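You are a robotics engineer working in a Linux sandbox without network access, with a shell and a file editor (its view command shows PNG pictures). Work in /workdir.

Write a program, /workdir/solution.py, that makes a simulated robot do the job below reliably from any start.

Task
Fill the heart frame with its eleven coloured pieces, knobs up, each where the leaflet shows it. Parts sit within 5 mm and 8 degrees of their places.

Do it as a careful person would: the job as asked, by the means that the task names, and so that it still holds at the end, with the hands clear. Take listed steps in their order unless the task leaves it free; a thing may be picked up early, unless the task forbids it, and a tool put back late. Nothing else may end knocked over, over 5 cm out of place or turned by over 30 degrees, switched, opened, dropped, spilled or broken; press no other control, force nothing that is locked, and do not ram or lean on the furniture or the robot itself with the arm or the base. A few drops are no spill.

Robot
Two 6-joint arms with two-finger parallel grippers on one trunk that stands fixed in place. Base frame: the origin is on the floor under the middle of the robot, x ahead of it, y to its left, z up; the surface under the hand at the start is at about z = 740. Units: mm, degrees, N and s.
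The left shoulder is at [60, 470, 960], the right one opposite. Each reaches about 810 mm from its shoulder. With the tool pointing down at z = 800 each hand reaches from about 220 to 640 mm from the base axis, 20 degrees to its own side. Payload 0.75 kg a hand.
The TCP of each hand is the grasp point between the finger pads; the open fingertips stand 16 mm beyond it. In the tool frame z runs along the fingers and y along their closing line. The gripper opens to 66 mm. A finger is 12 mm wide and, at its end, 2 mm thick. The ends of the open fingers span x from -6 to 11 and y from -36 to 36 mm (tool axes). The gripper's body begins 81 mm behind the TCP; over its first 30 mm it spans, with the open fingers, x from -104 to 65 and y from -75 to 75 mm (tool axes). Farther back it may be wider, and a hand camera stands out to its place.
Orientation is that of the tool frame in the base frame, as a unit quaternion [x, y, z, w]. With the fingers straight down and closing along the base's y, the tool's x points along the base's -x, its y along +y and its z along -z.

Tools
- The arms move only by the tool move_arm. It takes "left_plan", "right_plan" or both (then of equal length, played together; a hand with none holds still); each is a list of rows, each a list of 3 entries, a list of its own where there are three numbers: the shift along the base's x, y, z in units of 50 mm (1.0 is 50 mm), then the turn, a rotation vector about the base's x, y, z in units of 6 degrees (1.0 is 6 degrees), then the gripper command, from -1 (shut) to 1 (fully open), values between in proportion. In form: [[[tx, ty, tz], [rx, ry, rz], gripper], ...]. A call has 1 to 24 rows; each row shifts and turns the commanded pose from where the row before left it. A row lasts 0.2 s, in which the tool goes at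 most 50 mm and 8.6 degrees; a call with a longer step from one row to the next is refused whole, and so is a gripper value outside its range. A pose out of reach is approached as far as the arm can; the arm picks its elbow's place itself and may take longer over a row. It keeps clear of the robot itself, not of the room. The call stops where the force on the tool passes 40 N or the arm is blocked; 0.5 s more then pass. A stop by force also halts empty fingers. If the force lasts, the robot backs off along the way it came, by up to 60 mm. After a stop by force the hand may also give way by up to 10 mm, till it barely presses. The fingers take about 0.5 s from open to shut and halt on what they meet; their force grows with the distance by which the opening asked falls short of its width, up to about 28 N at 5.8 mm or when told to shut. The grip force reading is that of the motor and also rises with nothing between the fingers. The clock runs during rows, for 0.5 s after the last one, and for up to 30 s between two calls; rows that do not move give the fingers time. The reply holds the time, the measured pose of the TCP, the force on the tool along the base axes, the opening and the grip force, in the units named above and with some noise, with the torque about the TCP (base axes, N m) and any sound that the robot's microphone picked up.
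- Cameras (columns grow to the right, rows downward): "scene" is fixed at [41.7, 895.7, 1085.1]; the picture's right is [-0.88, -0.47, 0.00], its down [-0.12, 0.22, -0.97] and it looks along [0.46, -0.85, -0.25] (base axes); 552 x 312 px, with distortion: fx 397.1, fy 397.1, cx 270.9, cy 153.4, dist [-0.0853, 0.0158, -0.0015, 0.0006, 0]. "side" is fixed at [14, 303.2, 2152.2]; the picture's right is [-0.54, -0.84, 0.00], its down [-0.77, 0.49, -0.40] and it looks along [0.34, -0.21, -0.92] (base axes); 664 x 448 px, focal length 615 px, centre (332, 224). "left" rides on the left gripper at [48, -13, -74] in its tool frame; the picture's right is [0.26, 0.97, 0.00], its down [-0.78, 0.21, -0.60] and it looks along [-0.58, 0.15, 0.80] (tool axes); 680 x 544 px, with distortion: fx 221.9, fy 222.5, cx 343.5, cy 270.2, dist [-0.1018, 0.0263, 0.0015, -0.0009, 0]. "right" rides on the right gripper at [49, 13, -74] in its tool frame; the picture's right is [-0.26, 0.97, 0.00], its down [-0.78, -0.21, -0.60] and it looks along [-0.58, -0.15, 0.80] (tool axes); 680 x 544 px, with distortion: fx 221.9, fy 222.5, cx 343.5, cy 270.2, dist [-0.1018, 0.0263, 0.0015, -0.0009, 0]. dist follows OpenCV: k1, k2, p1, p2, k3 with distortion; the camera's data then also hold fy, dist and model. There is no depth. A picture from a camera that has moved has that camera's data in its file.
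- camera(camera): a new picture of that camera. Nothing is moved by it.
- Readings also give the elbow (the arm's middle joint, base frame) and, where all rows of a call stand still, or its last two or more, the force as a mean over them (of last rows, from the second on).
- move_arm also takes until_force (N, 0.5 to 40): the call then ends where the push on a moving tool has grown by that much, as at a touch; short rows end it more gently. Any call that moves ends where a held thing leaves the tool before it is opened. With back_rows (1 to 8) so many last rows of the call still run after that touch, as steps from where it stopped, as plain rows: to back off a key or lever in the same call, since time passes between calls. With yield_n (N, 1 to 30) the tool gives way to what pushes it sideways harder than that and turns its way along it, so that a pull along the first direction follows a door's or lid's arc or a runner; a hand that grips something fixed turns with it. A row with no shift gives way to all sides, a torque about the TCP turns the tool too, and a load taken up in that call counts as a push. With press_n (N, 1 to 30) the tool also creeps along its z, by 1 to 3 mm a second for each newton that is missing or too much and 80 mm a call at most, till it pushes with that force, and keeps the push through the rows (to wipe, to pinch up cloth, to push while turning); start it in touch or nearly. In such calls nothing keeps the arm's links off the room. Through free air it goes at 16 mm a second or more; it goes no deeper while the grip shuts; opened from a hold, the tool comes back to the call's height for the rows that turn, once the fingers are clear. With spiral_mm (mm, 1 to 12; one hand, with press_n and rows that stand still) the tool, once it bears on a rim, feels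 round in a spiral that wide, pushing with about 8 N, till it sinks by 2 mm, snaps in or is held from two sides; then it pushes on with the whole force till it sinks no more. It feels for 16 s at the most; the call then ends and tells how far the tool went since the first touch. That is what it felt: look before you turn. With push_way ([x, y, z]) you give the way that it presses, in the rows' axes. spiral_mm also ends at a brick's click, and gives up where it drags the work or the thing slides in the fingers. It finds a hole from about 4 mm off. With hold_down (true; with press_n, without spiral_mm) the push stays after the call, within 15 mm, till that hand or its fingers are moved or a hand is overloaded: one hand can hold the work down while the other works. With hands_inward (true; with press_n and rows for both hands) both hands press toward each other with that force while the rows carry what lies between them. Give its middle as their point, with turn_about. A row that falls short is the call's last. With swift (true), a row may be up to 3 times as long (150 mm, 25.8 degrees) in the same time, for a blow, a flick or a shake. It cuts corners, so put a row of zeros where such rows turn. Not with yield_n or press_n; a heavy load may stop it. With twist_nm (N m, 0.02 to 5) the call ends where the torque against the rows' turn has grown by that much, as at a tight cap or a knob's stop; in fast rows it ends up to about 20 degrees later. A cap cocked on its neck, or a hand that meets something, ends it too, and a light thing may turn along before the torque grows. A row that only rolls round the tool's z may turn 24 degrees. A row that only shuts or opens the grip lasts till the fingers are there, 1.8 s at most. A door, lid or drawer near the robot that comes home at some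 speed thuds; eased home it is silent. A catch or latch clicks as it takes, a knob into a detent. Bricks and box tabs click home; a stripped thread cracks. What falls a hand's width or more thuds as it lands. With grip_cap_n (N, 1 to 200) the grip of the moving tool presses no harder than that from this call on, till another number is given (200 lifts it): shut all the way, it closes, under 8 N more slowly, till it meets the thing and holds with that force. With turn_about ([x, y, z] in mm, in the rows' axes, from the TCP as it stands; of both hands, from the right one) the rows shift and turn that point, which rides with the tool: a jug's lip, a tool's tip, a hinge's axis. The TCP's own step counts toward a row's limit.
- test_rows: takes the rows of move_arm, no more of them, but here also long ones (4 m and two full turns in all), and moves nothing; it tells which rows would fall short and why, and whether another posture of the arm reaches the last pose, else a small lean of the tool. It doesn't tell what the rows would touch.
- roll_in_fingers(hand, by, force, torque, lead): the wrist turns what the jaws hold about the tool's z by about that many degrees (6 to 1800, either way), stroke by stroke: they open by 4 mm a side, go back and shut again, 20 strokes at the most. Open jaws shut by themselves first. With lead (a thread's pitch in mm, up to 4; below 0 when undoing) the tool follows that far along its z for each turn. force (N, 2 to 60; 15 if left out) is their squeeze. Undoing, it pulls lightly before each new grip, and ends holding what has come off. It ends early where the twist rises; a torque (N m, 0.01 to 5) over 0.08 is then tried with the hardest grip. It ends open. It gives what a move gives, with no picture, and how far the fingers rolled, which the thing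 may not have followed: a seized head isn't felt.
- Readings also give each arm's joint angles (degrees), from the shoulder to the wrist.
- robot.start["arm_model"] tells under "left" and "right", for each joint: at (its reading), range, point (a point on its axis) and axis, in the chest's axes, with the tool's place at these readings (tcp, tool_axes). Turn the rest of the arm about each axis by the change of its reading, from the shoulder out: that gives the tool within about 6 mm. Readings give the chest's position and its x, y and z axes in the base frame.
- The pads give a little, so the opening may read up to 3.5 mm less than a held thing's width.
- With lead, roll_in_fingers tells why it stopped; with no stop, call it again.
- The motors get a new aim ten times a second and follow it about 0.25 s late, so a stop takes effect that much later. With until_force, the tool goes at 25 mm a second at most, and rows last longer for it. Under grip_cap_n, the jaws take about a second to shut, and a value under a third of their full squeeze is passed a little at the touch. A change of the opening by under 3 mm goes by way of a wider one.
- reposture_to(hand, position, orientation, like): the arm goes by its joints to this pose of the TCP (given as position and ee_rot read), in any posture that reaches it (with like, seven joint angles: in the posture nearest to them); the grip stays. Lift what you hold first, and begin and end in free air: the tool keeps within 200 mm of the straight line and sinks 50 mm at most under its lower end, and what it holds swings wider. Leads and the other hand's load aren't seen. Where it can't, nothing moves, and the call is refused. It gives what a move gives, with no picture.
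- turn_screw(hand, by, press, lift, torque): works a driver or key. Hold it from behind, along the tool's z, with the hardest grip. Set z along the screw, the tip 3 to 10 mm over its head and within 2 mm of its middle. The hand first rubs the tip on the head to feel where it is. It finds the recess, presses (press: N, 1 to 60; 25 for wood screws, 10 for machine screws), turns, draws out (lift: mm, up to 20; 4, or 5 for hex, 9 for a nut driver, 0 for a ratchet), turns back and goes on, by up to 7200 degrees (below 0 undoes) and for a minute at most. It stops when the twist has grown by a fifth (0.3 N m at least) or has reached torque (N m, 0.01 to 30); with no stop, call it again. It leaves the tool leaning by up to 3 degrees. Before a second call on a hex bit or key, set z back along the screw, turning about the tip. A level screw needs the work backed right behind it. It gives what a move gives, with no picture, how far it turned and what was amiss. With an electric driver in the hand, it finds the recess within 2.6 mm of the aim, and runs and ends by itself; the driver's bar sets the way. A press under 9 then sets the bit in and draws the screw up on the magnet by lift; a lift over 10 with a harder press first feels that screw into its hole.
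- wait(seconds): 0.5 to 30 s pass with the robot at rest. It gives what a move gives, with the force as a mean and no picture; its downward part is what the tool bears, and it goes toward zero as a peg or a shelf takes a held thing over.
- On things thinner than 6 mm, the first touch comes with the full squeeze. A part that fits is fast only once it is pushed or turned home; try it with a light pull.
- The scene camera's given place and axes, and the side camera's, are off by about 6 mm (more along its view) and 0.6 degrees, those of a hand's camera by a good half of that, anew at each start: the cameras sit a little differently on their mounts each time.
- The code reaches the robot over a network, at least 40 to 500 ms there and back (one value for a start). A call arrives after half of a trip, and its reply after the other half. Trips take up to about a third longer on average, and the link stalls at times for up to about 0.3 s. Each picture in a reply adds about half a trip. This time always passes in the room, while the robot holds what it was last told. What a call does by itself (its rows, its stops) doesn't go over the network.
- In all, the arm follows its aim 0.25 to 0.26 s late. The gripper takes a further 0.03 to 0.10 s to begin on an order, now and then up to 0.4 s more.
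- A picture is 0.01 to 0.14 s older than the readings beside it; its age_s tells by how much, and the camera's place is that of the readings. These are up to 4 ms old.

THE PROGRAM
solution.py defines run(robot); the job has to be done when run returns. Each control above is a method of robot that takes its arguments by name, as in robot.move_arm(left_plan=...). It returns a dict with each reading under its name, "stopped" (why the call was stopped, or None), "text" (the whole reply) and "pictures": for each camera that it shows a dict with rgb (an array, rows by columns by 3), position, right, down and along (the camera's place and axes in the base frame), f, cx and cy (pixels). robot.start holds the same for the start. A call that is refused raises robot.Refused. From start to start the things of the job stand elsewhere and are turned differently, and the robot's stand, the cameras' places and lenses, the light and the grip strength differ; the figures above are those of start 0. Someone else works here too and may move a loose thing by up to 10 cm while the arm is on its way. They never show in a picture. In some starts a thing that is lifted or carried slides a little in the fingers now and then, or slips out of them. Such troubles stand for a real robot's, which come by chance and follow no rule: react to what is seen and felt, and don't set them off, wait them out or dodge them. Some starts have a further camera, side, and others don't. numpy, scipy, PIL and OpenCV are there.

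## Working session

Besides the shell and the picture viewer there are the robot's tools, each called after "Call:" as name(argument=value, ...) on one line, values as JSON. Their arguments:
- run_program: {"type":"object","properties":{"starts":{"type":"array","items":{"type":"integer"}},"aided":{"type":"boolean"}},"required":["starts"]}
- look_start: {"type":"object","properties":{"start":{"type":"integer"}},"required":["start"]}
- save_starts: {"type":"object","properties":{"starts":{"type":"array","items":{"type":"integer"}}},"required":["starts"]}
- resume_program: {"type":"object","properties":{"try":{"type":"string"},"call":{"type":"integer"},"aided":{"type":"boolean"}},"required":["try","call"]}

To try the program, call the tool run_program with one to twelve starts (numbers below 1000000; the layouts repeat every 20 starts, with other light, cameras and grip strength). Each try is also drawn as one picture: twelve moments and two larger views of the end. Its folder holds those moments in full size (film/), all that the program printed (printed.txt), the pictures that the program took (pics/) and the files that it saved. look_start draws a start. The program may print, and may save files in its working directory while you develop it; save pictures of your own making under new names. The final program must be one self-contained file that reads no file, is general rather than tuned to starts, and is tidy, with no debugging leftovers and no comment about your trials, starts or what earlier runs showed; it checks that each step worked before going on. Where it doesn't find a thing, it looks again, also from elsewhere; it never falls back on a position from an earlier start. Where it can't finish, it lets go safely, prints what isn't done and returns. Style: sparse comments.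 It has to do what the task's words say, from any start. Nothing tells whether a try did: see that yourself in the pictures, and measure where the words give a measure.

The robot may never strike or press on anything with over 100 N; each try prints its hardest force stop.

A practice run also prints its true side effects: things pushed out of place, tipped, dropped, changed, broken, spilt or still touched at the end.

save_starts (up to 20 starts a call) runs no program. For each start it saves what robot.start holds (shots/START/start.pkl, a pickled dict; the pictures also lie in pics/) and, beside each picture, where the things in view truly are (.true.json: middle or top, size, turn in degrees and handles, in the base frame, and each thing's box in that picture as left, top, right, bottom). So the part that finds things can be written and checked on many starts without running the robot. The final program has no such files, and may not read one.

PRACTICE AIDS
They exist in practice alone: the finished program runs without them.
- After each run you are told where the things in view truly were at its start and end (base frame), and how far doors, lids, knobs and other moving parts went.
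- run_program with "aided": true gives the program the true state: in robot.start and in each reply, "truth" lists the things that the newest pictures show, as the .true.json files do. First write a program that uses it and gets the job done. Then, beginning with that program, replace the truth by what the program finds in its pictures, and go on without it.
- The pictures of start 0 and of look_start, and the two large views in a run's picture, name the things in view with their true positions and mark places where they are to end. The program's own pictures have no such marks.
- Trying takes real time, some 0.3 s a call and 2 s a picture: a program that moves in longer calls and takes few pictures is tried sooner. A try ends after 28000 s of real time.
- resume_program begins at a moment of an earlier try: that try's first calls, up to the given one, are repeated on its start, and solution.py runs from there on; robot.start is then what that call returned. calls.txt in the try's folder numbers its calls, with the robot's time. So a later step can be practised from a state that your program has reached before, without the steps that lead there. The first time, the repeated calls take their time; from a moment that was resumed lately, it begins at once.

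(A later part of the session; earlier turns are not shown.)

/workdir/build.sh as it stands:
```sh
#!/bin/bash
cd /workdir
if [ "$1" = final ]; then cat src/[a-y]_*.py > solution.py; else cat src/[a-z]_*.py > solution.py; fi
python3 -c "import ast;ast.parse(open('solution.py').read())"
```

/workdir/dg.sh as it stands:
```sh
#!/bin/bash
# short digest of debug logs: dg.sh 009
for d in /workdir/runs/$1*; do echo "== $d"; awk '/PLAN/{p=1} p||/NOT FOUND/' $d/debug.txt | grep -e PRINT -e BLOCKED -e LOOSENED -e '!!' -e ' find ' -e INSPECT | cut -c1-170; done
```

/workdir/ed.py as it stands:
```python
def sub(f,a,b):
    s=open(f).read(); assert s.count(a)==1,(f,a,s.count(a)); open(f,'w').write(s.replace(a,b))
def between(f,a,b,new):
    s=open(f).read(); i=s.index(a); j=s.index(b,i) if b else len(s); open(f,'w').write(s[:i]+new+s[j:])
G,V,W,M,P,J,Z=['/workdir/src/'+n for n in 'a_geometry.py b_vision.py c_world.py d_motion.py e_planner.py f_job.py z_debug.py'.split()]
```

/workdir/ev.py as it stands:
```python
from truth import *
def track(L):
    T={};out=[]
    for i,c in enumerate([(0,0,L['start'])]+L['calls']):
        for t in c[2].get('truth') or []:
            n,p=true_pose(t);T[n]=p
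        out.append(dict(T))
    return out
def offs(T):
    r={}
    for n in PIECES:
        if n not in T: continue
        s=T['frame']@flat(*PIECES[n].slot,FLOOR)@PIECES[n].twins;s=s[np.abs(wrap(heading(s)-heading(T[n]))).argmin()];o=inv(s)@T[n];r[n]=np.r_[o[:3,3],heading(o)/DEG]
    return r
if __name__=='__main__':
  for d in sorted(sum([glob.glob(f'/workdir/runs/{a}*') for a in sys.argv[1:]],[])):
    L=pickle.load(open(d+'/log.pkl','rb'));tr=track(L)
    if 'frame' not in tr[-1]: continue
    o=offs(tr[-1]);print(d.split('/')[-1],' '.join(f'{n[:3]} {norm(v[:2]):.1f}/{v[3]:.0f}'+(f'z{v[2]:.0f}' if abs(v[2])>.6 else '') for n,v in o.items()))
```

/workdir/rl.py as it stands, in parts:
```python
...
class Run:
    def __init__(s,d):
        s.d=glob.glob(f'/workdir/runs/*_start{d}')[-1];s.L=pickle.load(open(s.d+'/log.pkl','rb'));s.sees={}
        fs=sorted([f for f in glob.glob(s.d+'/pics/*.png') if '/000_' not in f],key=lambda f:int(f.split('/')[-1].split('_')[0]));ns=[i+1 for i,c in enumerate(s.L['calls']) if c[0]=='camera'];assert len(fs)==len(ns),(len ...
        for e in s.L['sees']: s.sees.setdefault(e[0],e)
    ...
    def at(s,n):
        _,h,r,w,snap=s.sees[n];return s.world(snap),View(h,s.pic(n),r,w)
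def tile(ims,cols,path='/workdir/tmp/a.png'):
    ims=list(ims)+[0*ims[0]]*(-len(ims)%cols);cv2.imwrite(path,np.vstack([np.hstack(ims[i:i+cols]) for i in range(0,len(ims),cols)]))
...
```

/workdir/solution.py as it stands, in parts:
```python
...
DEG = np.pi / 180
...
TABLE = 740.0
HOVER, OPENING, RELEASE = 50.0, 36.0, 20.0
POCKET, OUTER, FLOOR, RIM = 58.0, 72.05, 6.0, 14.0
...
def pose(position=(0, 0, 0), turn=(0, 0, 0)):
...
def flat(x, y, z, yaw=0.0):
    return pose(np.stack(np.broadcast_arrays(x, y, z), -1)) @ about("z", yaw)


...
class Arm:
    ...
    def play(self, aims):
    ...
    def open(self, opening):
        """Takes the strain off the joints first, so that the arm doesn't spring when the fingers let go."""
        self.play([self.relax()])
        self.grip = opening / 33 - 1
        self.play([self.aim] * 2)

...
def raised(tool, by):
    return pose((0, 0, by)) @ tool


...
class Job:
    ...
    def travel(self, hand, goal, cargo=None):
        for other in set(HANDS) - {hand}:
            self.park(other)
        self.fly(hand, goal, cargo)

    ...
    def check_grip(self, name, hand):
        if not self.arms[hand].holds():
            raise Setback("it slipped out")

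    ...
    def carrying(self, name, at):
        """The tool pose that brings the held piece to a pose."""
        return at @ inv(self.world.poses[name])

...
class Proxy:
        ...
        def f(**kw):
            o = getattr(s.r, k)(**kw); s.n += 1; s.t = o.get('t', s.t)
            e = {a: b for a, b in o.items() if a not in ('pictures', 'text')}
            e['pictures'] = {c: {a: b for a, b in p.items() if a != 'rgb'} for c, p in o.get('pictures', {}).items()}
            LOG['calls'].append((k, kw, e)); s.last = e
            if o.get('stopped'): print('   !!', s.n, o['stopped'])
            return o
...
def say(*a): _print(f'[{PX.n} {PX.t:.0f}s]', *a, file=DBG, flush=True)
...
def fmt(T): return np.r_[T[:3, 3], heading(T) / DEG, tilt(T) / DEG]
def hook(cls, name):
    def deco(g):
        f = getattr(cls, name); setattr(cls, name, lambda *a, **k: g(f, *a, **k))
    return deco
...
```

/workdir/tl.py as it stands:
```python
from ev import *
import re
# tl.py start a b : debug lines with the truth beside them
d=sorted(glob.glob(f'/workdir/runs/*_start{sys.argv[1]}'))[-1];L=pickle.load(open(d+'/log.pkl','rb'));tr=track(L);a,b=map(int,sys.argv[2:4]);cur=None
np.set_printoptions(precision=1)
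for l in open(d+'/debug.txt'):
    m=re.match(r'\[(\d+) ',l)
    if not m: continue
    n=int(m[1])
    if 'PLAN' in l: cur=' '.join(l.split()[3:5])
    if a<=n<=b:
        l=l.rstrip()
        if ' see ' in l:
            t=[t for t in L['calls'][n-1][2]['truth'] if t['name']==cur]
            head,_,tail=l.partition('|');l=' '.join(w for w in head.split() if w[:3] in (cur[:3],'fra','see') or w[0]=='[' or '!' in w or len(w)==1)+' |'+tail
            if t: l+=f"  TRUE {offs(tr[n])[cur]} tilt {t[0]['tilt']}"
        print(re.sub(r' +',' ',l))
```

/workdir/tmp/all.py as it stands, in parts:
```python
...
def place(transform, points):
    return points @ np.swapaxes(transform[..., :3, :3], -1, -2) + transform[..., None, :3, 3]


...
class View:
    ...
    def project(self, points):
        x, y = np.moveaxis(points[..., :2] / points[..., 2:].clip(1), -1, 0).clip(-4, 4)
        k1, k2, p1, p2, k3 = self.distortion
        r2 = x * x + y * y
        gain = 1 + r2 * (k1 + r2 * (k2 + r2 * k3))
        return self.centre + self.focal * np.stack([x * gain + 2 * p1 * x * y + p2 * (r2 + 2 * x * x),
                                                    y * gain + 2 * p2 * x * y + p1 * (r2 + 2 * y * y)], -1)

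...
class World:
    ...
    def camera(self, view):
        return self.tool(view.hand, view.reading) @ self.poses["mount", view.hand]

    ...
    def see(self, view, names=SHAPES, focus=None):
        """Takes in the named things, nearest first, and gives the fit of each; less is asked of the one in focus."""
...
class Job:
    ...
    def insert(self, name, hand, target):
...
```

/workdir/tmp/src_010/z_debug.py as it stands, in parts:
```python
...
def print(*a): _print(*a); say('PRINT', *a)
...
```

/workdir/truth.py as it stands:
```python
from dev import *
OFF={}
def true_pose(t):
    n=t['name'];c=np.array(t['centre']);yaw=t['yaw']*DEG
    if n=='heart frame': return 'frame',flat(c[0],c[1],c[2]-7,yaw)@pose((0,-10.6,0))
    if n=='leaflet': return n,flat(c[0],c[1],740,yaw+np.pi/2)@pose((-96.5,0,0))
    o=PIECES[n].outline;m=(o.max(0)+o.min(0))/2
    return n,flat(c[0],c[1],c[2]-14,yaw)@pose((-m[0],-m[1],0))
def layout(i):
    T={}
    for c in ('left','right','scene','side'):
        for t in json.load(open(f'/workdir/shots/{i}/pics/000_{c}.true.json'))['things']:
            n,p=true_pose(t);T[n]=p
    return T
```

View /workdir/tmp/a.png

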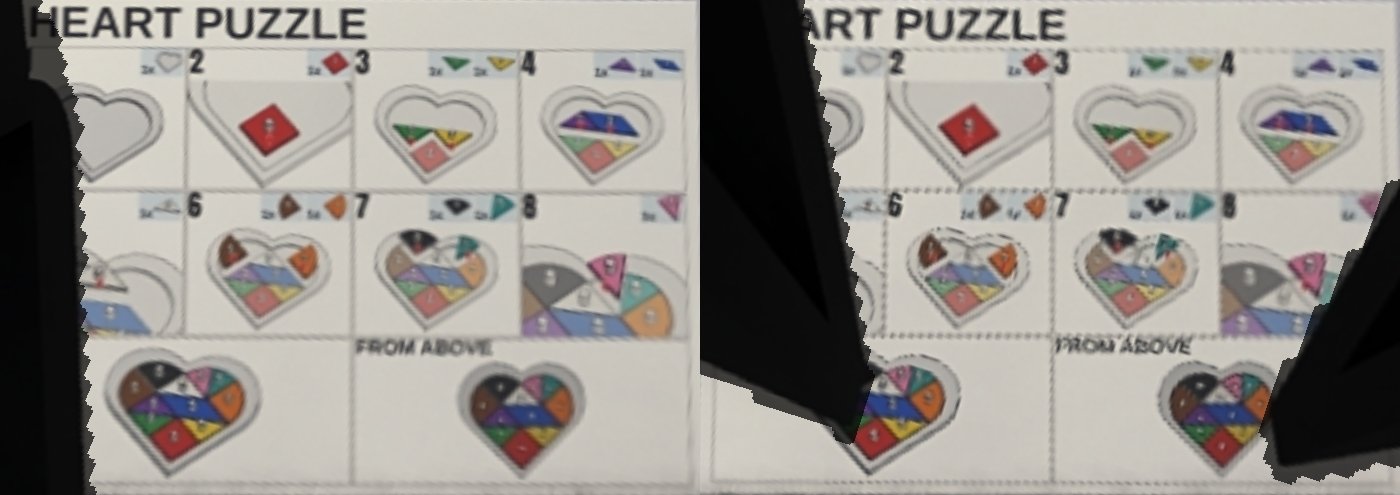

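```bash
cd /workdir && cat > tmp/sab.py <<'E'

# ---- fault injection (dev only)
DONE = set()
RNG = np.random.default_rng()
def once(k):
    if k in DONE: return False
    DONE.add(k); return True
@hook(Job, 'insert')
def _(f, s, name, hand, target):
    w = s.world
    if name in ('blue rhomboid', 'black quadrant', 'white triangle') and once(('drop', name)):
        off = RNG.uniform(-22, 22, 2)
        say('PRINT SABOTAGE drop', name, off)
        s.travel(hand, s.carrying(name, pose((*off, 0)) @ raised(target, HOVER - FLOOR)), name)
        a = s.arms[hand]; a.grip = 0.2; 
        try: a.play([a.aim] * 3)
        except Setback: pass
        a.grip = -1; a.play([a.aim] * 4)
        s.check_grip(name, hand)
    if name in ('green triangle', 'orange quadrant') and once(('frame', name)):
        c = w.poses['frame']; an = RNG.uniform(0, 6.28); d = pose(c[:3, 3]) @ flat(60 * np.cos(an), 60 * np.sin(an), 0, RNG.uniform(-15, 15) * DEG) @ pose(-c[:3, 3])
        say('PRINT SABOTAGE frame belief', fmt(d))
        for n in ['frame', *s.placed]: w.poses[n] = d @ w.poses[n]
        target = d @ target
    return f(s, name, hand, target)
FAIL = [6]
@hook(Job, 'lower')
def _(f, s, name, hand, at):
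    if name == 'teal wedge' and FAIL[0] > 0 and at[2, 3] > TABLE + 5:
        FAIL[0] -= 1; say('PRINT SABOTAGE blocked'); return False
    return f(s, name, hand, at)
@hook(Job, 'blame_neighbour')
def _(f, s, name):
    if once('blame'):
        s.placed.remove('orange quadrant'); s.in_the_way.add('orange quadrant'); say('PRINT SABOTAGE blame')
    else: f(s, name)
E
./build.sh && cat tmp/sab.py >> solution.py && python3 -c "import ast;ast.parse(open('solution.py').read())"
```

```text
(no output)
```

Call:
run_program(starts=[34,37,28,32], aided=true)

```text
start 34: the program ran to its end; ended at 1138 s after 681 calls; force stops 0; side effects: none; picture: runs/013_start34/film.png
truly, at the start (base frame, mm): heart frame middle [328.0, -86.0, 747.0], turned -88.0 degrees; red square middle [520.0, -507.0, 754.0], turned 40.0 degrees; yellow triangle middle [285.0, 124.0, 754.0], turned 12.0 degrees; blue rhomboid middle [399.0, 244.0, 754.0], turned -108.0 degrees; white triangle middle [266.0, -504.0, 754.0], turned -14.0 degrees; green triangle middle [507.0, 112.0, 754.0], turned -101.0 degrees; purple triangle middle [469.0, -376.0, 754.0], turned 76.0 degrees; orange quadrant middle [629.0, 233.0, 754.0], turned -162.0 degrees; teal wedge middle [333.0, 362.0, 754.0], turned 56.0 degrees; pink wedge middle [417.0, -266.0, 754.0], turned -131.0 degrees; black quadrant middle [292.0, 228.0, 754.0], turned -50.0 degrees; brown quadrant middle [279.0, -356.0, 754.0], turned -87.0 degrees; leaflet middle [660.0, -174.0, 873.0], turned -88.0 degrees
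truly, at the end (base frame, mm): heart frame middle [328.0, -86.0, 747.0], turned -88.0 degrees; red square middle [276.0, -88.0, 760.0], turned 92.0 degrees; yellow triangle middle [298.0, -128.0, 760.0], turned -88.0 degrees; blue rhomboid middle [337.0, -105.0, 760.0], turned -88.0 degrees; white triangle middle [379.0, -84.0, 760.0], turned -87.0 degrees; green triangle middle [295.0, -47.0, 760.0], turned -88.0 degrees; purple triangle middle [336.0, -43.0, 760.0], turned -88.0 degrees; orange quadrant middle [361.0, -155.0, 760.0], turned -88.0 degrees; teal wedge middle [390.0, -146.0, 760.0], turned -87.0 degrees; pink wedge middle [389.0, -103.0, 760.0], turned -87.0 degrees; black quadrant middle [386.0, -42.0, 760.0], turned -87.0 degrees; brown quadrant middle [356.0, -14.0, 760.0], turned -88.0 degrees
green triangle: there is no clear way
green triangle: the frame wasn't where it was
blue rhomboid: it slipped out
white triangle: it slipped out
orange quadrant: the frame wasn't where it was
black quadrant: it slipped out
teal wedge: it doesn't go in
All eleven pieces are in place.

start 37: the program ran to its end; ended at 1295 s after 732 calls; force stops 0; side effects: none; picture: runs/013_start37/film.png
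truly, at the start (base frame, mm): heart frame middle [404.0, 6.0, 747.0], turned -90.0 degrees; red square middle [553.0, -398.0, 754.0], turned 47.0 degrees; yellow triangle middle [319.0, 211.0, 754.0], turned -178.0 degrees; blue rhomboid middle [634.0, 347.0, 754.0], turned 69.0 degrees; white triangle middle [340.0, -305.0, 754.0], turned 28.0 degrees; green triangle middle [501.0, 187.0, 754.0], turned 82.0 degrees; purple triangle middle [531.0, -289.0, 754.0], turned 175.0 degrees; orange quadrant middle [474.0, 331.0, 754.0], turned -62.0 degrees; teal wedge middle [311.0, 423.0, 754.0], turned -26.0 degrees; pink wedge middle [355.0, -175.0, 754.0], turned 67.0 degrees; black quadrant middle [419.0, 224.0, 754.0], turned -108.0 degrees; brown quadrant middle [476.0, -201.0, 754.0], turned 3.0 degrees; leaflet middle [717.0, 7.0, 873.0], turned -97.0 degrees
truly, at the end (base frame, mm): heart frame middle [404.0, 6.0, 747.0], turned -90.0 degrees; red square middle [352.0, 6.0, 760.0], turned 90.0 degrees; yellow triangle middle [372.0, -35.0, 760.0], turned -90.0 degrees; blue rhomboid middle [412.0, -15.0, 760.0], turned 90.0 degrees; white triangle middle [454.0, 7.0, 760.0], turned -91.0 degrees; green triangle middle [372.0, 47.0, 760.0], turned -91.0 degrees; purple triangle middle [413.0, 48.0, 760.0], turned -92.0 degrees; orange quadrant middle [434.0, -65.0, 760.0], turned -91.0 degrees; teal wedge middle [464.0, -57.0, 760.0], turned -91.0 degrees; pink wedge middle [463.0, -14.0, 760.0], turned -90.0 degrees; black quadrant middle [464.0, 46.0, 760.0], turned -90.0 degrees; brown quadrant middle [434.0, 76.0, 760.0], turned -90.0 degrees
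green triangle: the frame wasn't where it was
blue rhomboid: it slipped out
white triangle: it slipped out
white triangle: the white triangle wasn't found
white triangle: the white triangle wasn't found
white triangle: the white triangle wasn't found
white triangle: the fingers missed the knob
orange quadrant: the frame wasn't where it was
black quadrant: it slipped out
teal wedge: it doesn't go in
All eleven pieces are in place.

start 28: the program ran to its end; ended at 1458 s after 910 calls; force stops 0; side effects: none; picture: runs/013_start28/film.png
truly, at the start (base frame, mm): heart frame middle [447.0, 9.0, 747.0], turned 96.0 degrees; red square middle [443.0, -408.0, 754.0], turned 39.0 degrees; yellow triangle middle [309.0, 230.0, 754.0], turned 11.0 degrees; blue rhomboid middle [404.0, 321.0, 754.0], turned 0.0 degrees; white triangle middle [426.0, -197.0, 754.0], turned 83.0 degrees; green triangle middle [541.0, 262.0, 754.0], turned -151.0 degrees; purple triangle middle [553.0, -341.0, 754.0], turned -81.0 degrees; orange quadrant middle [520.0, 401.0, 754.0], turned 95.0 degrees; teal wedge middle [394.0, 464.0, 754.0], turned 142.0 degrees; pink wedge middle [499.0, -191.0, 754.0], turned 16.0 degrees; black quadrant middle [435.0, 209.0, 754.0], turned -115.0 degrees; brown quadrant middle [302.0, -253.0, 754.0], turned -26.0 degrees
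truly, at the end (base frame, mm): heart frame middle [447.0, 10.0, 747.0], turned 96.0 degrees; red square middle [499.0, 15.0, 760.0], turned 6.0 degrees; yellow triangle middle [475.0, 53.0, 760.0], turned 96.0 degrees; blue rhomboid middle [437.0, 29.0, 760.0], turned 96.0 degrees; white triangle middle [400.0, 2.0, 760.0], turned 96.0 degrees; green triangle middle [484.0, -27.0, 760.0], turned 96.0 degrees; purple triangle middle [444.0, -31.0, 760.0], turned 96.0 degrees; orange quadrant middle [411.0, 76.0, 760.0], turned 95.0 degrees; teal wedge middle [383.0, 65.0, 760.0], turned 96.0 degrees; pink wedge middle [388.0, 24.0, 760.0], turned 95.0 degrees; black quadrant middle [392.0, -37.0, 760.0], turned 96.0 degrees; brown quadrant middle [425.0, -63.0, 760.0], turned 95.0 degrees
green triangle: there is no clear way
green triangle: the frame wasn't where it was
blue rhomboid: it slipped out
blue rhomboid: it isn't where it was
white triangle: it slipped out
white triangle: the white triangle wasn't found
orange quadrant: the frame wasn't where it was
black quadrant: it slipped out
teal wedge: it doesn't go in
   !! 841 stopped in row 2 (left hand): the held thing left the tool; the commanded pose is now the measured one
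teal wedge: the left arm was stopped (stopped in row 2 (left hand): the held thing left the tool; the commanded pose is now the measured one)
All eleven pieces are in place.

start 32: the program ran to its end; ended at 1032 s after 620 calls; force stops 0; side effects: none; picture: runs/013_start32/film.png
truly, at the start (base frame, mm): heart frame middle [411.0, -106.0, 747.0], turned -91.0 degrees; red square middle [569.0, -347.0, 754.0], turned -95.0 degrees; yellow triangle middle [337.0, 125.0, 754.0], turned -108.0 degrees; blue rhomboid middle [462.0, 258.0, 754.0], turned -64.0 degrees; white triangle middle [552.0, -448.0, 754.0], turned -32.0 degrees; green triangle middle [527.0, 103.0, 754.0], turned -113.0 degrees; purple triangle middle [305.0, -493.0, 754.0], turned 48.0 degrees; orange quadrant middle [588.0, 320.0, 754.0], turned -95.0 degrees; teal wedge middle [328.0, 220.0, 754.0], turned 21.0 degrees; pink wedge middle [470.0, -305.0, 754.0], turned 51.0 degrees; black quadrant middle [430.0, 100.0, 754.0], turned -116.0 degrees; brown quadrant middle [342.0, -339.0, 754.0], turned 0.0 degrees; leaflet middle [691.0, -49.0, 873.0], turned -87.0 degrees
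truly, at the end (base frame, mm): heart frame middle [411.0, -106.0, 747.0], turned -91.0 degrees; red square middle [358.0, -105.0, 760.0], turned -91.0 degrees; yellow triangle middle [378.0, -146.0, 760.0], turned -92.0 degrees; blue rhomboid middle [419.0, -125.0, 760.0], turned -92.0 degrees; white triangle middle [460.0, -106.0, 760.0], turned -92.0 degrees; green triangle middle [379.0, -65.0, 760.0], turned -91.0 degrees; purple triangle middle [421.0, -64.0, 760.0], turned -92.0 degrees; orange quadrant middle [439.0, -177.0, 760.0], turned -92.0 degrees; teal wedge middle [470.0, -169.0, 760.0], turned -92.0 degrees; pink wedge middle [471.0, -128.0, 760.0], turned -92.0 degrees; black quadrant middle [472.0, -66.0, 760.0], turned -91.0 degrees; brown quadrant middle [443.0, -36.0, 760.0], turned -92.0 degrees
green triangle: there is no clear way
green triangle: the frame wasn't where it was
blue rhomboid: it slipped out
white triangle: it slipped out
   !! 275 stopped in row 1 (right hand): the held thing left the tool; the commanded pose is now the measured one
recovering: the right arm was stopped (stopped in row 1 (right hand): the held thing left the tool; the commanded pose is now the measured one)
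white triangle: it slipped out
white triangle: it isn't where it was
orange quadrant: the frame wasn't where it was
black quadrant: it slipped out
teal wedge: it doesn't go in
   !! 559 stopped in row 2 (right hand): the held thing left the tool; the commanded pose is now the measured one
orange quadrant: the right arm was stopped (stopped in row 2 (right hand): the held thing left the tool; the commanded pose is now the measured one)
All eleven pieces are in place.
```

```bash
cd /workdir && python3 ev.py 013; ./dg.sh 013 | grep -v 'SABOTAGE blocked'
```

```text
013_start28 red 0.8/0 gre 2.0/0 yel 1.8/0 pur 2.6/0 blu 2.0/0 whi 4.4/0 bro 0.8/-1 ora 1.8/-1 bla 0.1/0 tea 1.8/0 pin 2.7/-1
013_start32 red 1.4/-0 gre 1.8/-0 yel 1.3/-1 pur 1.4/-1 blu 2.3/-1 whi 2.1/-1 bro 0.6/-1 ora 1.3/-1 bla 0.8/-0 tea 0.8/-1 pin 0.7/-1
013_start34 red 0.5/-0 gre 1.1/-0 yel 0.5/-0 pur 1.7/-0 blu 2.0/-0 whi 0.2/1 bro 0.9/-0 ora 0.2/-0 bla 1.0/1 tea 0.6/1 pin 1.8/1
013_start37 red 0.4/-0 gre 1.0/-1 yel 1.0/-0 pur 1.5/-2 blu 2.0/-0 whi 1.4/-1 bro 0.4/-0 ora 1.0/-1 bla 1.1/-0 tea 1.7/-1 pin 1.0/-0
== /workdir/runs/013_start28
[30 78s]   LOOSENED red square
[52 111s] PRINT SABOTAGE frame belief [  42.8 -147.4    0.    12.2    0. ]
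[52 111s] PRINT green triangle: there is no clear way
[75 142s]   LOOSENED green triangle
[81 154s]   lower 3 BLOCKED [ 3.8  2.9  3.4 -0.1  1. ] [-3.1, 3.1, 13.2]
[98 181s]   LOOSENED green triangle
[102 189s] find frame 102 NOT FOUND
[104 194s] find frame 104 [457.6   7.1 740.   96.1   0. ]
[104 194s] PRINT green triangle: the frame wasn't where it was
[170 288s]   lower 3 BLOCKED [-0.6  0.8  2.6 -0.1  0.2] [-7.4, 7.7, 11.0]
[224 371s] PRINT SABOTAGE drop blue rhomboid [10.2 13.4]
[227 378s] PRINT blue rhomboid: it slipped out
[233 389s] find blue rhomboid 233 NOT FOUND
[235 394s] find blue rhomboid 235 NOT FOUND
[238 402s] find blue rhomboid 238 NOT FOUND
[255 429s] find blue rhomboid 255 NOT FOUND
[273 464s] find blue rhomboid 273 [447.   25.6 754.1  86.8   2.9]
[276 477s] PRINT blue rhomboid: it isn't where it was
[278 482s] find blue rhomboid 278 NOT FOUND
[280 488s] find blue rhomboid 280 NOT FOUND
[283 497s] find blue rhomboid 283 NOT FOUND
[301 527s] find blue rhomboid 301 [451.   35.4 755.1  86.   41.3]
[317 559s]   LOOSENED blue rhomboid
[416 683s] PRINT SABOTAGE drop white triangle [-20.6   4.7]
[419 690s] PRINT white triangle: it slipped out
[426 705s] find white triangle 426 NOT FOUND
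[428 710s] find white triangle 428 NOT FOUND
[431 719s] find white triangle 431 NOT FOUND
[449 749s] find white triangle 449 NOT FOUND
[467 785s] find white triangle 467 NOT FOUND
[467 785s] PRINT white triangle: the white triangle wasn't found
[470 799s] find white triangle 470 NOT FOUND
[472 804s] find white triangle 472 NOT FOUND
[475 814s] find white triangle 475 NOT FOUND
[493 844s] find white triangle 493 NOT FOUND
[511 880s] find white triangle 511 [382.2  31.1 746.   90.9   0. ]
[614 1038s] PRINT SABOTAGE frame belief [  3.3 -35.1   0.   11.9   0. ]
[618 1046s] find frame 618 NOT FOUND
[620 1051s] find frame 620 [458.9   7.3 740.   96.6   0. ]
[620 1051s] PRINT orange quadrant: the frame wasn't where it was
[672 1118s] PRINT SABOTAGE drop black quadrant [ 13.4 -10.4]
[675 1127s] PRINT black quadrant: it slipped out
[681 1140s] find black quadrant 681 [387.9 -47.5 746.  105.4   0. ]
[695 1159s]   LOOSENED black quadrant
[758 1243s] PRINT SABOTAGE blame
[758 1243s] PRINT teal wedge: it doesn't go in
[841 1348s] PRINT    !! 841 stopped in row 2 (left hand): the held thing left the tool; the commanded pose is now the measured one
[841 1348s] PRINT teal wedge: the left arm was stopped (stopped in row 2 (left hand): the held thing left the tool; the commanded pose is now the measured one)
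[847 1357s] find teal wedge 847 [376.2  49.6 746.  102.6   0. ]
[909 1453s] INSPECT red 1.2 gre 1.7 yel 1.6 pur 2.3 blu 2.5 whi 3.7 bro 0.5 ora 1.8 bla 1.1 tea 1.6 pin 2.6
[910 1458s] PRINT All eleven pieces are in place.
== /workdir/runs/013_start32
[62 128s] PRINT SABOTAGE frame belief [ 24.7  27.4   0.  -13.    0. ]
[62 128s] PRINT green triangle: there is no clear way
[108 204s] find frame 108 [ 398.3 -107.6  740.   -91.3    0. ]
[108 204s] PRINT green triangle: the frame wasn't where it was
[111 209s]   LOOSENED green triangle
[133 244s]   LOOSENED green triangle
[229 398s] PRINT SABOTAGE drop blue rhomboid [ 8.  -4.3]
[232 407s] PRINT blue rhomboid: it slipped out
[239 421s] find blue rhomboid 239 [ 421.9 -132.6  746.    88.2    0. ]
[274 475s] PRINT white triangle: it slipped out
[275 476s] PRINT    !! 275 stopped in row 1 (right hand): the held thing left the tool; the commanded pose is now the measured one
[275 476s] PRINT recovering: the right arm was stopped (stopped in row 1 (right hand): the held thing left the tool; the commanded pose is now the measured one)
[280 481s] find white triangle 280 [ 543.1 -450.9  740.   -28.2    0. ]
[290 497s] PRINT SABOTAGE drop white triangle [-19.6  -4.4]
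[293 505s] PRINT white triangle: it slipped out
[298 511s] find white triangle 298 NOT FOUND
[300 516s] find white triangle 300 [ 323.  -105.5  746.    88.8    0. ]
[302 522s] find white triangle 302 [ 458.1 -101.3  746.   -91.3    0. ]
[302 522s] PRINT white triangle: it isn't where it was
[340 580s]   LOOSENED brown quadrant
[385 659s] PRINT SABOTAGE frame belief [-65.8 -19.2   0.    4.    0. ]
[389 667s] find frame 389 NOT FOUND
[391 672s] find frame 391 [ 398.1 -106.5  740.   -91.4    0. ]
[391 672s] PRINT orange quadrant: the frame wasn't where it was
[414 710s]   LOOSENED orange quadrant
[438 744s] PRINT SABOTAGE drop black quadrant [-15.6   9.7]
[441 750s] PRINT black quadrant: it slipped out
[446 757s] find black quadrant 446 [464.8 -58.8 753.8 -88.9  13. ]
[540 904s] PRINT SABOTAGE blame
[540 904s] PRINT teal wedge: it doesn't go in
[559 932s] PRINT    !! 559 stopped in row 2 (right hand): the held thing left the tool; the commanded pose is now the measured one
[559 932s] PRINT orange quadrant: the right arm was stopped (stopped in row 2 (right hand): the held thing left the tool; the commanded pose is now the measured one)
[565 940s] find orange quadrant 565 [ 437.4 -181.1  746.   -89.     0. ]
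[619 1027s] INSPECT red 1.3 gre 1.3 yel 1.5 pur 1.3 blu 2.4 whi 2.1 bro 1.1 ora 1.1 bla 1.1 tea 0.7 pin 0.5
[620 1032s] PRINT All eleven pieces are in place.
== /workdir/runs/013_start34
[65 132s] PRINT SABOTAGE frame belief [-69.7 -54.6  -0.   10.1   0. ]
[65 132s] PRINT green triangle: there is no clear way
[93 180s]   lower 3 BLOCKED [-5.6  7.  10.3  0.7  2. ] [-0.9, 3.4, 16.4]
[116 217s] find frame 116 [311.7 -83.7 740.  -87.6   0. ]
[116 217s] PRINT green triangle: the frame wasn't where it was
[244 422s] PRINT SABOTAGE drop blue rhomboid [  0.2 -21.4]
[247 430s] PRINT blue rhomboid: it slipped out
[253 444s] find blue rhomboid 253 [ 332.7 -122.9  746.    93.2    0. ]
[298 504s] PRINT SABOTAGE drop white triangle [ -8.6 -11.6]
[301 513s] PRINT white triangle: it slipped out
[306 520s] find white triangle 306 NOT FOUND
[308 525s] find white triangle 308 NOT FOUND
[311 533s] find white triangle 311 NOT FOUND
[329 564s] find white triangle 329 NOT FOUND
[347 601s] find white triangle 347 [ 360.7 -106.2  751.2  -68.3   17. ]
[438 749s] PRINT SABOTAGE frame belief [55.  -8.8  0.   3.3  0. ]
[442 758s] find frame 442 [311.1 -83.8 740.  -87.7   0. ]
[442 758s] PRINT orange quadrant: the frame wasn't where it was
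[487 825s] PRINT SABOTAGE drop black quadrant [17.1  7.8]
[490 833s] PRINT black quadrant: it slipped out
[496 846s] find black quadrant 496 [400.  -29.5 754.4 -87.4   0.5]
[594 1000s] PRINT SABOTAGE blame
[594 1000s] PRINT teal wedge: it doesn't go in
[680 1133s] INSPECT red 1.6 gre 1.1 yel 1.6 pur 2.0 blu 2.7 whi 0.8 bro 1.2 ora 1.0 bla 1.0 tea 1.4 pin 1.3
[681 1138s] PRINT All eleven pieces are in place.
== /workdir/runs/013_start37
[32 84s]   LOOSENED red square
[34 87s]   LOOSENED red square
[57 123s] PRINT SABOTAGE frame belief [-57.   54.1   0.   -7.8   0. ]
[62 136s] find frame 62 [394.9   4.9 740.  -90.6   0. ]
[62 136s] PRINT green triangle: the frame wasn't where it was
[172 303s] PRINT SABOTAGE drop blue rhomboid [-7.1  6.1]
[175 312s] PRINT blue rhomboid: it slipped out
[181 325s] find blue rhomboid 181 [415.9 -10.  751.9 100.9   8.3]
[219 379s] PRINT SABOTAGE drop white triangle [  5.2 -19.9]
[223 393s] PRINT white triangle: it slipped out
[229 404s] find white triangle 229 NOT FOUND
[232 414s] find white triangle 232 NOT FOUND
[235 424s] find white triangle 235 NOT FOUND
[253 457s] find white triangle 253 NOT FOUND
[271 496s] find white triangle 271 NOT FOUND
[271 496s] PRINT white triangle: the white triangle wasn't found
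[273 505s] find white triangle 273 NOT FOUND
[276 515s] find white triangle 276 NOT FOUND
[279 525s] find white triangle 279 NOT FOUND
[297 557s] find white triangle 297 NOT FOUND
[315 595s] find white triangle 315 NOT FOUND
[315 595s] PRINT white triangle: the white triangle wasn't found
[317 604s] find white triangle 317 NOT FOUND
[320 615s] find white triangle 320 NOT FOUND
[323 625s] find white triangle 323 NOT FOUND
[341 657s] find white triangle 341 NOT FOUND
[359 696s] find white triangle 359 NOT FOUND
[359 696s] PRINT white triangle: the white triangle wasn't found
[361 704s] find white triangle 361 NOT FOUND
[364 715s] find white triangle 364 [322.    4.2 746.   89.5   0. ]
[375 732s] PRINT white triangle: the fingers missed the knob
[380 739s] find white triangle 380 [453.4 -22.  746.  -90.7   0. ]
[455 856s] PRINT SABOTAGE frame belief [-40.5 -65.    0.   13.7   0. ]
[459 865s] find frame 459 NOT FOUND
[461 870s] find frame 461 NOT FOUND
[464 877s] find frame 464 [396.    4.8 740.  -90.6   0. ]
[464 877s] PRINT orange quadrant: the frame wasn't where it was
[516 960s] PRINT SABOTAGE drop black quadrant [-12.8 -10.7]
[519 968s] PRINT black quadrant: it slipped out
[524 974s] find black quadrant 524 [457.2  42.2 757.9 -77.7   0.1]
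[640 1137s] PRINT SABOTAGE blame
[640 1137s] PRINT teal wedge: it doesn't go in
[731 1290s] INSPECT red 1.2 gre 1.1 yel 1.2 pur 1.4 blu 2.2 whi 1.5 bro 1.0 ora 1.2 bla 1.3 tea 1.3 pin 1.2
[732 1295s] PRINT All eleven pieces are in place.
```

```bash
cd /workdir && cat > tmp/lost.py <<'E'
import sys;sys.path.insert(0,'/workdir')
from rl import *
from ev import track
ims=[]
for d,name,ns in (('28','blue rhomboid',(233,235,238)),('28','white triangle',(426,428,431)),('37','white triangle',(229,232,235)),('34','white triangle',(306,308,311))):
    R=Run(d)
    for n in ns:
        W,v=R.at(n);W.see(v);t=[t for t in R.L['calls'][n-1][2]['truth'] if t['name']==name]
        print(d,n,t and {k:t[0][k] for k in ('centre','yaw','tilt')})
        c=v.project(place(inv(W.camera(v))@W.poses['frame'],np.array([(0,15,10.)])))[0].astype(int)
        im=np.pad((v.rgb*150).clip(0,255).astype(np.uint8)[...,::-1],((200,200),(200,200),(0,0)))[c[1]+90:c[1]+310,c[0]+70:c[0]+330]
        ims.append(cv2.resize(im,None,fx=2,fy=2,interpolation=cv2.INTER_CUBIC))
tile(ims,3)
E
python3 tmp/lost.py
```

```text
28 233 {'centre': [437.0, 27.0, 760.0], 'yaw': -84.0, 'tilt': 0}Traceback (most recent call last):
  File "/workdir/tmp/lost.py", line 8, in <module>
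    W,v=R.at(n);W.see(v);t=[t for t in R.L['calls'][n-1][2]['truth'] if t['name']==name]
        ~~~~^^^
  File "/workdir/rl.py", line 15, in at
    _,h,r,w,snap=s.sees[n];return s.world(snap),View(h,s.pic(n),r,w)
                 ~~~~~~^^^
KeyError: 235
```

View /workdir/tmp/a.png

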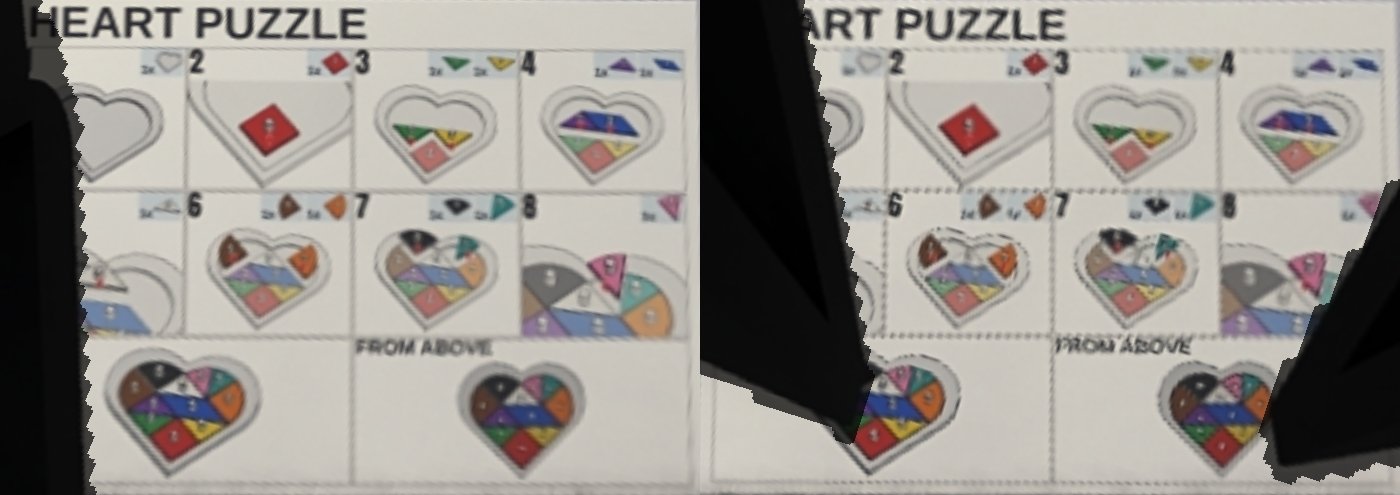

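```bash
cd /workdir && python3 tl.py 34 64 116 | grep -v align | cut -c1-190
```

```text
[65 see l gre82 fra60 | gre off [-149. 216.6 37. -14.2 1.7] held [ 5.5 -0.2 31.6] TRUE [-150. 216.6 37. -14. ] tilt 1
[65 132s] PRINT SABOTAGE frame belief [-69.7 -54.6 -0. 10.1 0. ]
[65 132s] PRINT green triangle: there is no clear way
[68 see l gre84 fra!48 | gre off [-111. 278.5 43.9 -24.3 0.5] held [ 5.6 -0.2 31.7] TRUE [-161. 188. 44. -14.] tilt 1
[70 140s] lower 1 OK [0.1 1.2 0.5 0.1 0.5] [-4.6, 2.0, 1.7]
[74 146s] PLAN green triangle left lean 0 stage [ 400. 50. 740. -160. 0.] from [ 476.2 124.6 740. -101.9 0. ]
[77 see l gre85 | TRUE [-160. 189. -6. -14.] tilt 0
[79 see l gre84 | TRUE [-160. 189. -6. -14.] tilt 0
[87 see l gre86 | gre off [-111. 278.7 42.5 -24.3 0.9] held [ 2.5 0. 29.7] TRUE [-161. 188. 43. -14.] tilt 1
[89 see l fra!16 gre87 | gre off [-54. 184.5 43.9 -82.4 0.4] held [ 2.4 0. 29.8] TRUE [-87.9 105.1 45. -72. ] tilt 0
[93 180s] lower 3 BLOCKED [-5.6 7. 10.3 0.7 2. ] [-0.9, 3.4, 16.4]
[96 184s] STAGED green triangle [-49. 193.6 4.4 -81.7 2. ]
[96 184s] PLAN green triangle right lean -25 final from [ 407.6 45.3 750.3 -159.3 2. ]
[100 see r fra!16 gre80 lea!43 pin!0 bro!0 | TRUE [-88.3 116.2 -2. -80. ] tilt 23
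[102 see r fra!23 gre74 pin!0 | TRUE [-88.3 116.2 -2. -80. ] tilt 23
[112 see r fra!14 gre79 pin!1 | gre off [-50. 190. 34.9 -79.8 8. ] held [-7.8 0.1 32.7] TRUE [-88.7 111. 33. -73. ] tilt 24
[114 see r fra!16 gre73 red!1 | gre off [-0.1 0.7 46.4 0.1 0.9] held [-7.8 0.1 32.7] TRUE [ -2.5 -69.6 46. 8. ] tilt 17
[116 see r gre73 red!1 | TRUE [ 37.6 -6. 125. 10. ] tilt 44
[116 217s] find frame 116 [311.7 -83.7 740. -87.6 0. ]
[116 217s] PRINT green triangle: the frame wasn't where it was
```

```bash
cd /workdir && python3 - <<'E'
from ed import *
sub('rl.py',"s.d=glob.glob(f'/workdir/runs/*_start{d}')[-1];","s.d=sorted(glob.glob('/workdir/runs/'+(str(d).replace('.','_start') if '.' in str(d) else f'*_start{d}')))[-1];")
E
rm tmp/a.png; python3 tmp/lost.py
```

```text
28 233 {'centre': [439.0, 40.0, 769.0], 'yaw': -94.0, 'tilt': 47}
28 235 {'centre': [439.0, 40.0, 769.0], 'yaw': -94.0, 'tilt': 47}
28 238 {'centre': [439.0, 40.0, 769.0], 'yaw': -94.0, 'tilt': 47}
28 426 {'centre': [379.0, 17.0, 766.0], 'yaw': 104.0, 'tilt': 21}
28 428 {'centre': [379.0, 17.0, 766.0], 'yaw': 104.0, 'tilt': 21}
28 431 {'centre': [379.0, 17.0, 766.0], 'yaw': 104.0, 'tilt': 21}
37 229 {'centre': [458.0, -20.0, 760.0], 'yaw': -90.0, 'tilt': 0}
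37 232 {'centre': [458.0, -20.0, 760.0], 'yaw': -90.0, 'tilt': 0}
37 235 {'centre': [458.0, -20.0, 760.0], 'yaw': -90.0, 'tilt': 0}
34 306 {'centre': [378.0, -106.0, 764.0], 'yaw': -70.0, 'tilt': 17}
34 308 {'centre': [378.0, -106.0, 764.0], 'yaw': -70.0, 'tilt': 17}
34 311 {'centre': [378.0, -106.0, 764.0], 'yaw': -70.0, 'tilt': 17}
```

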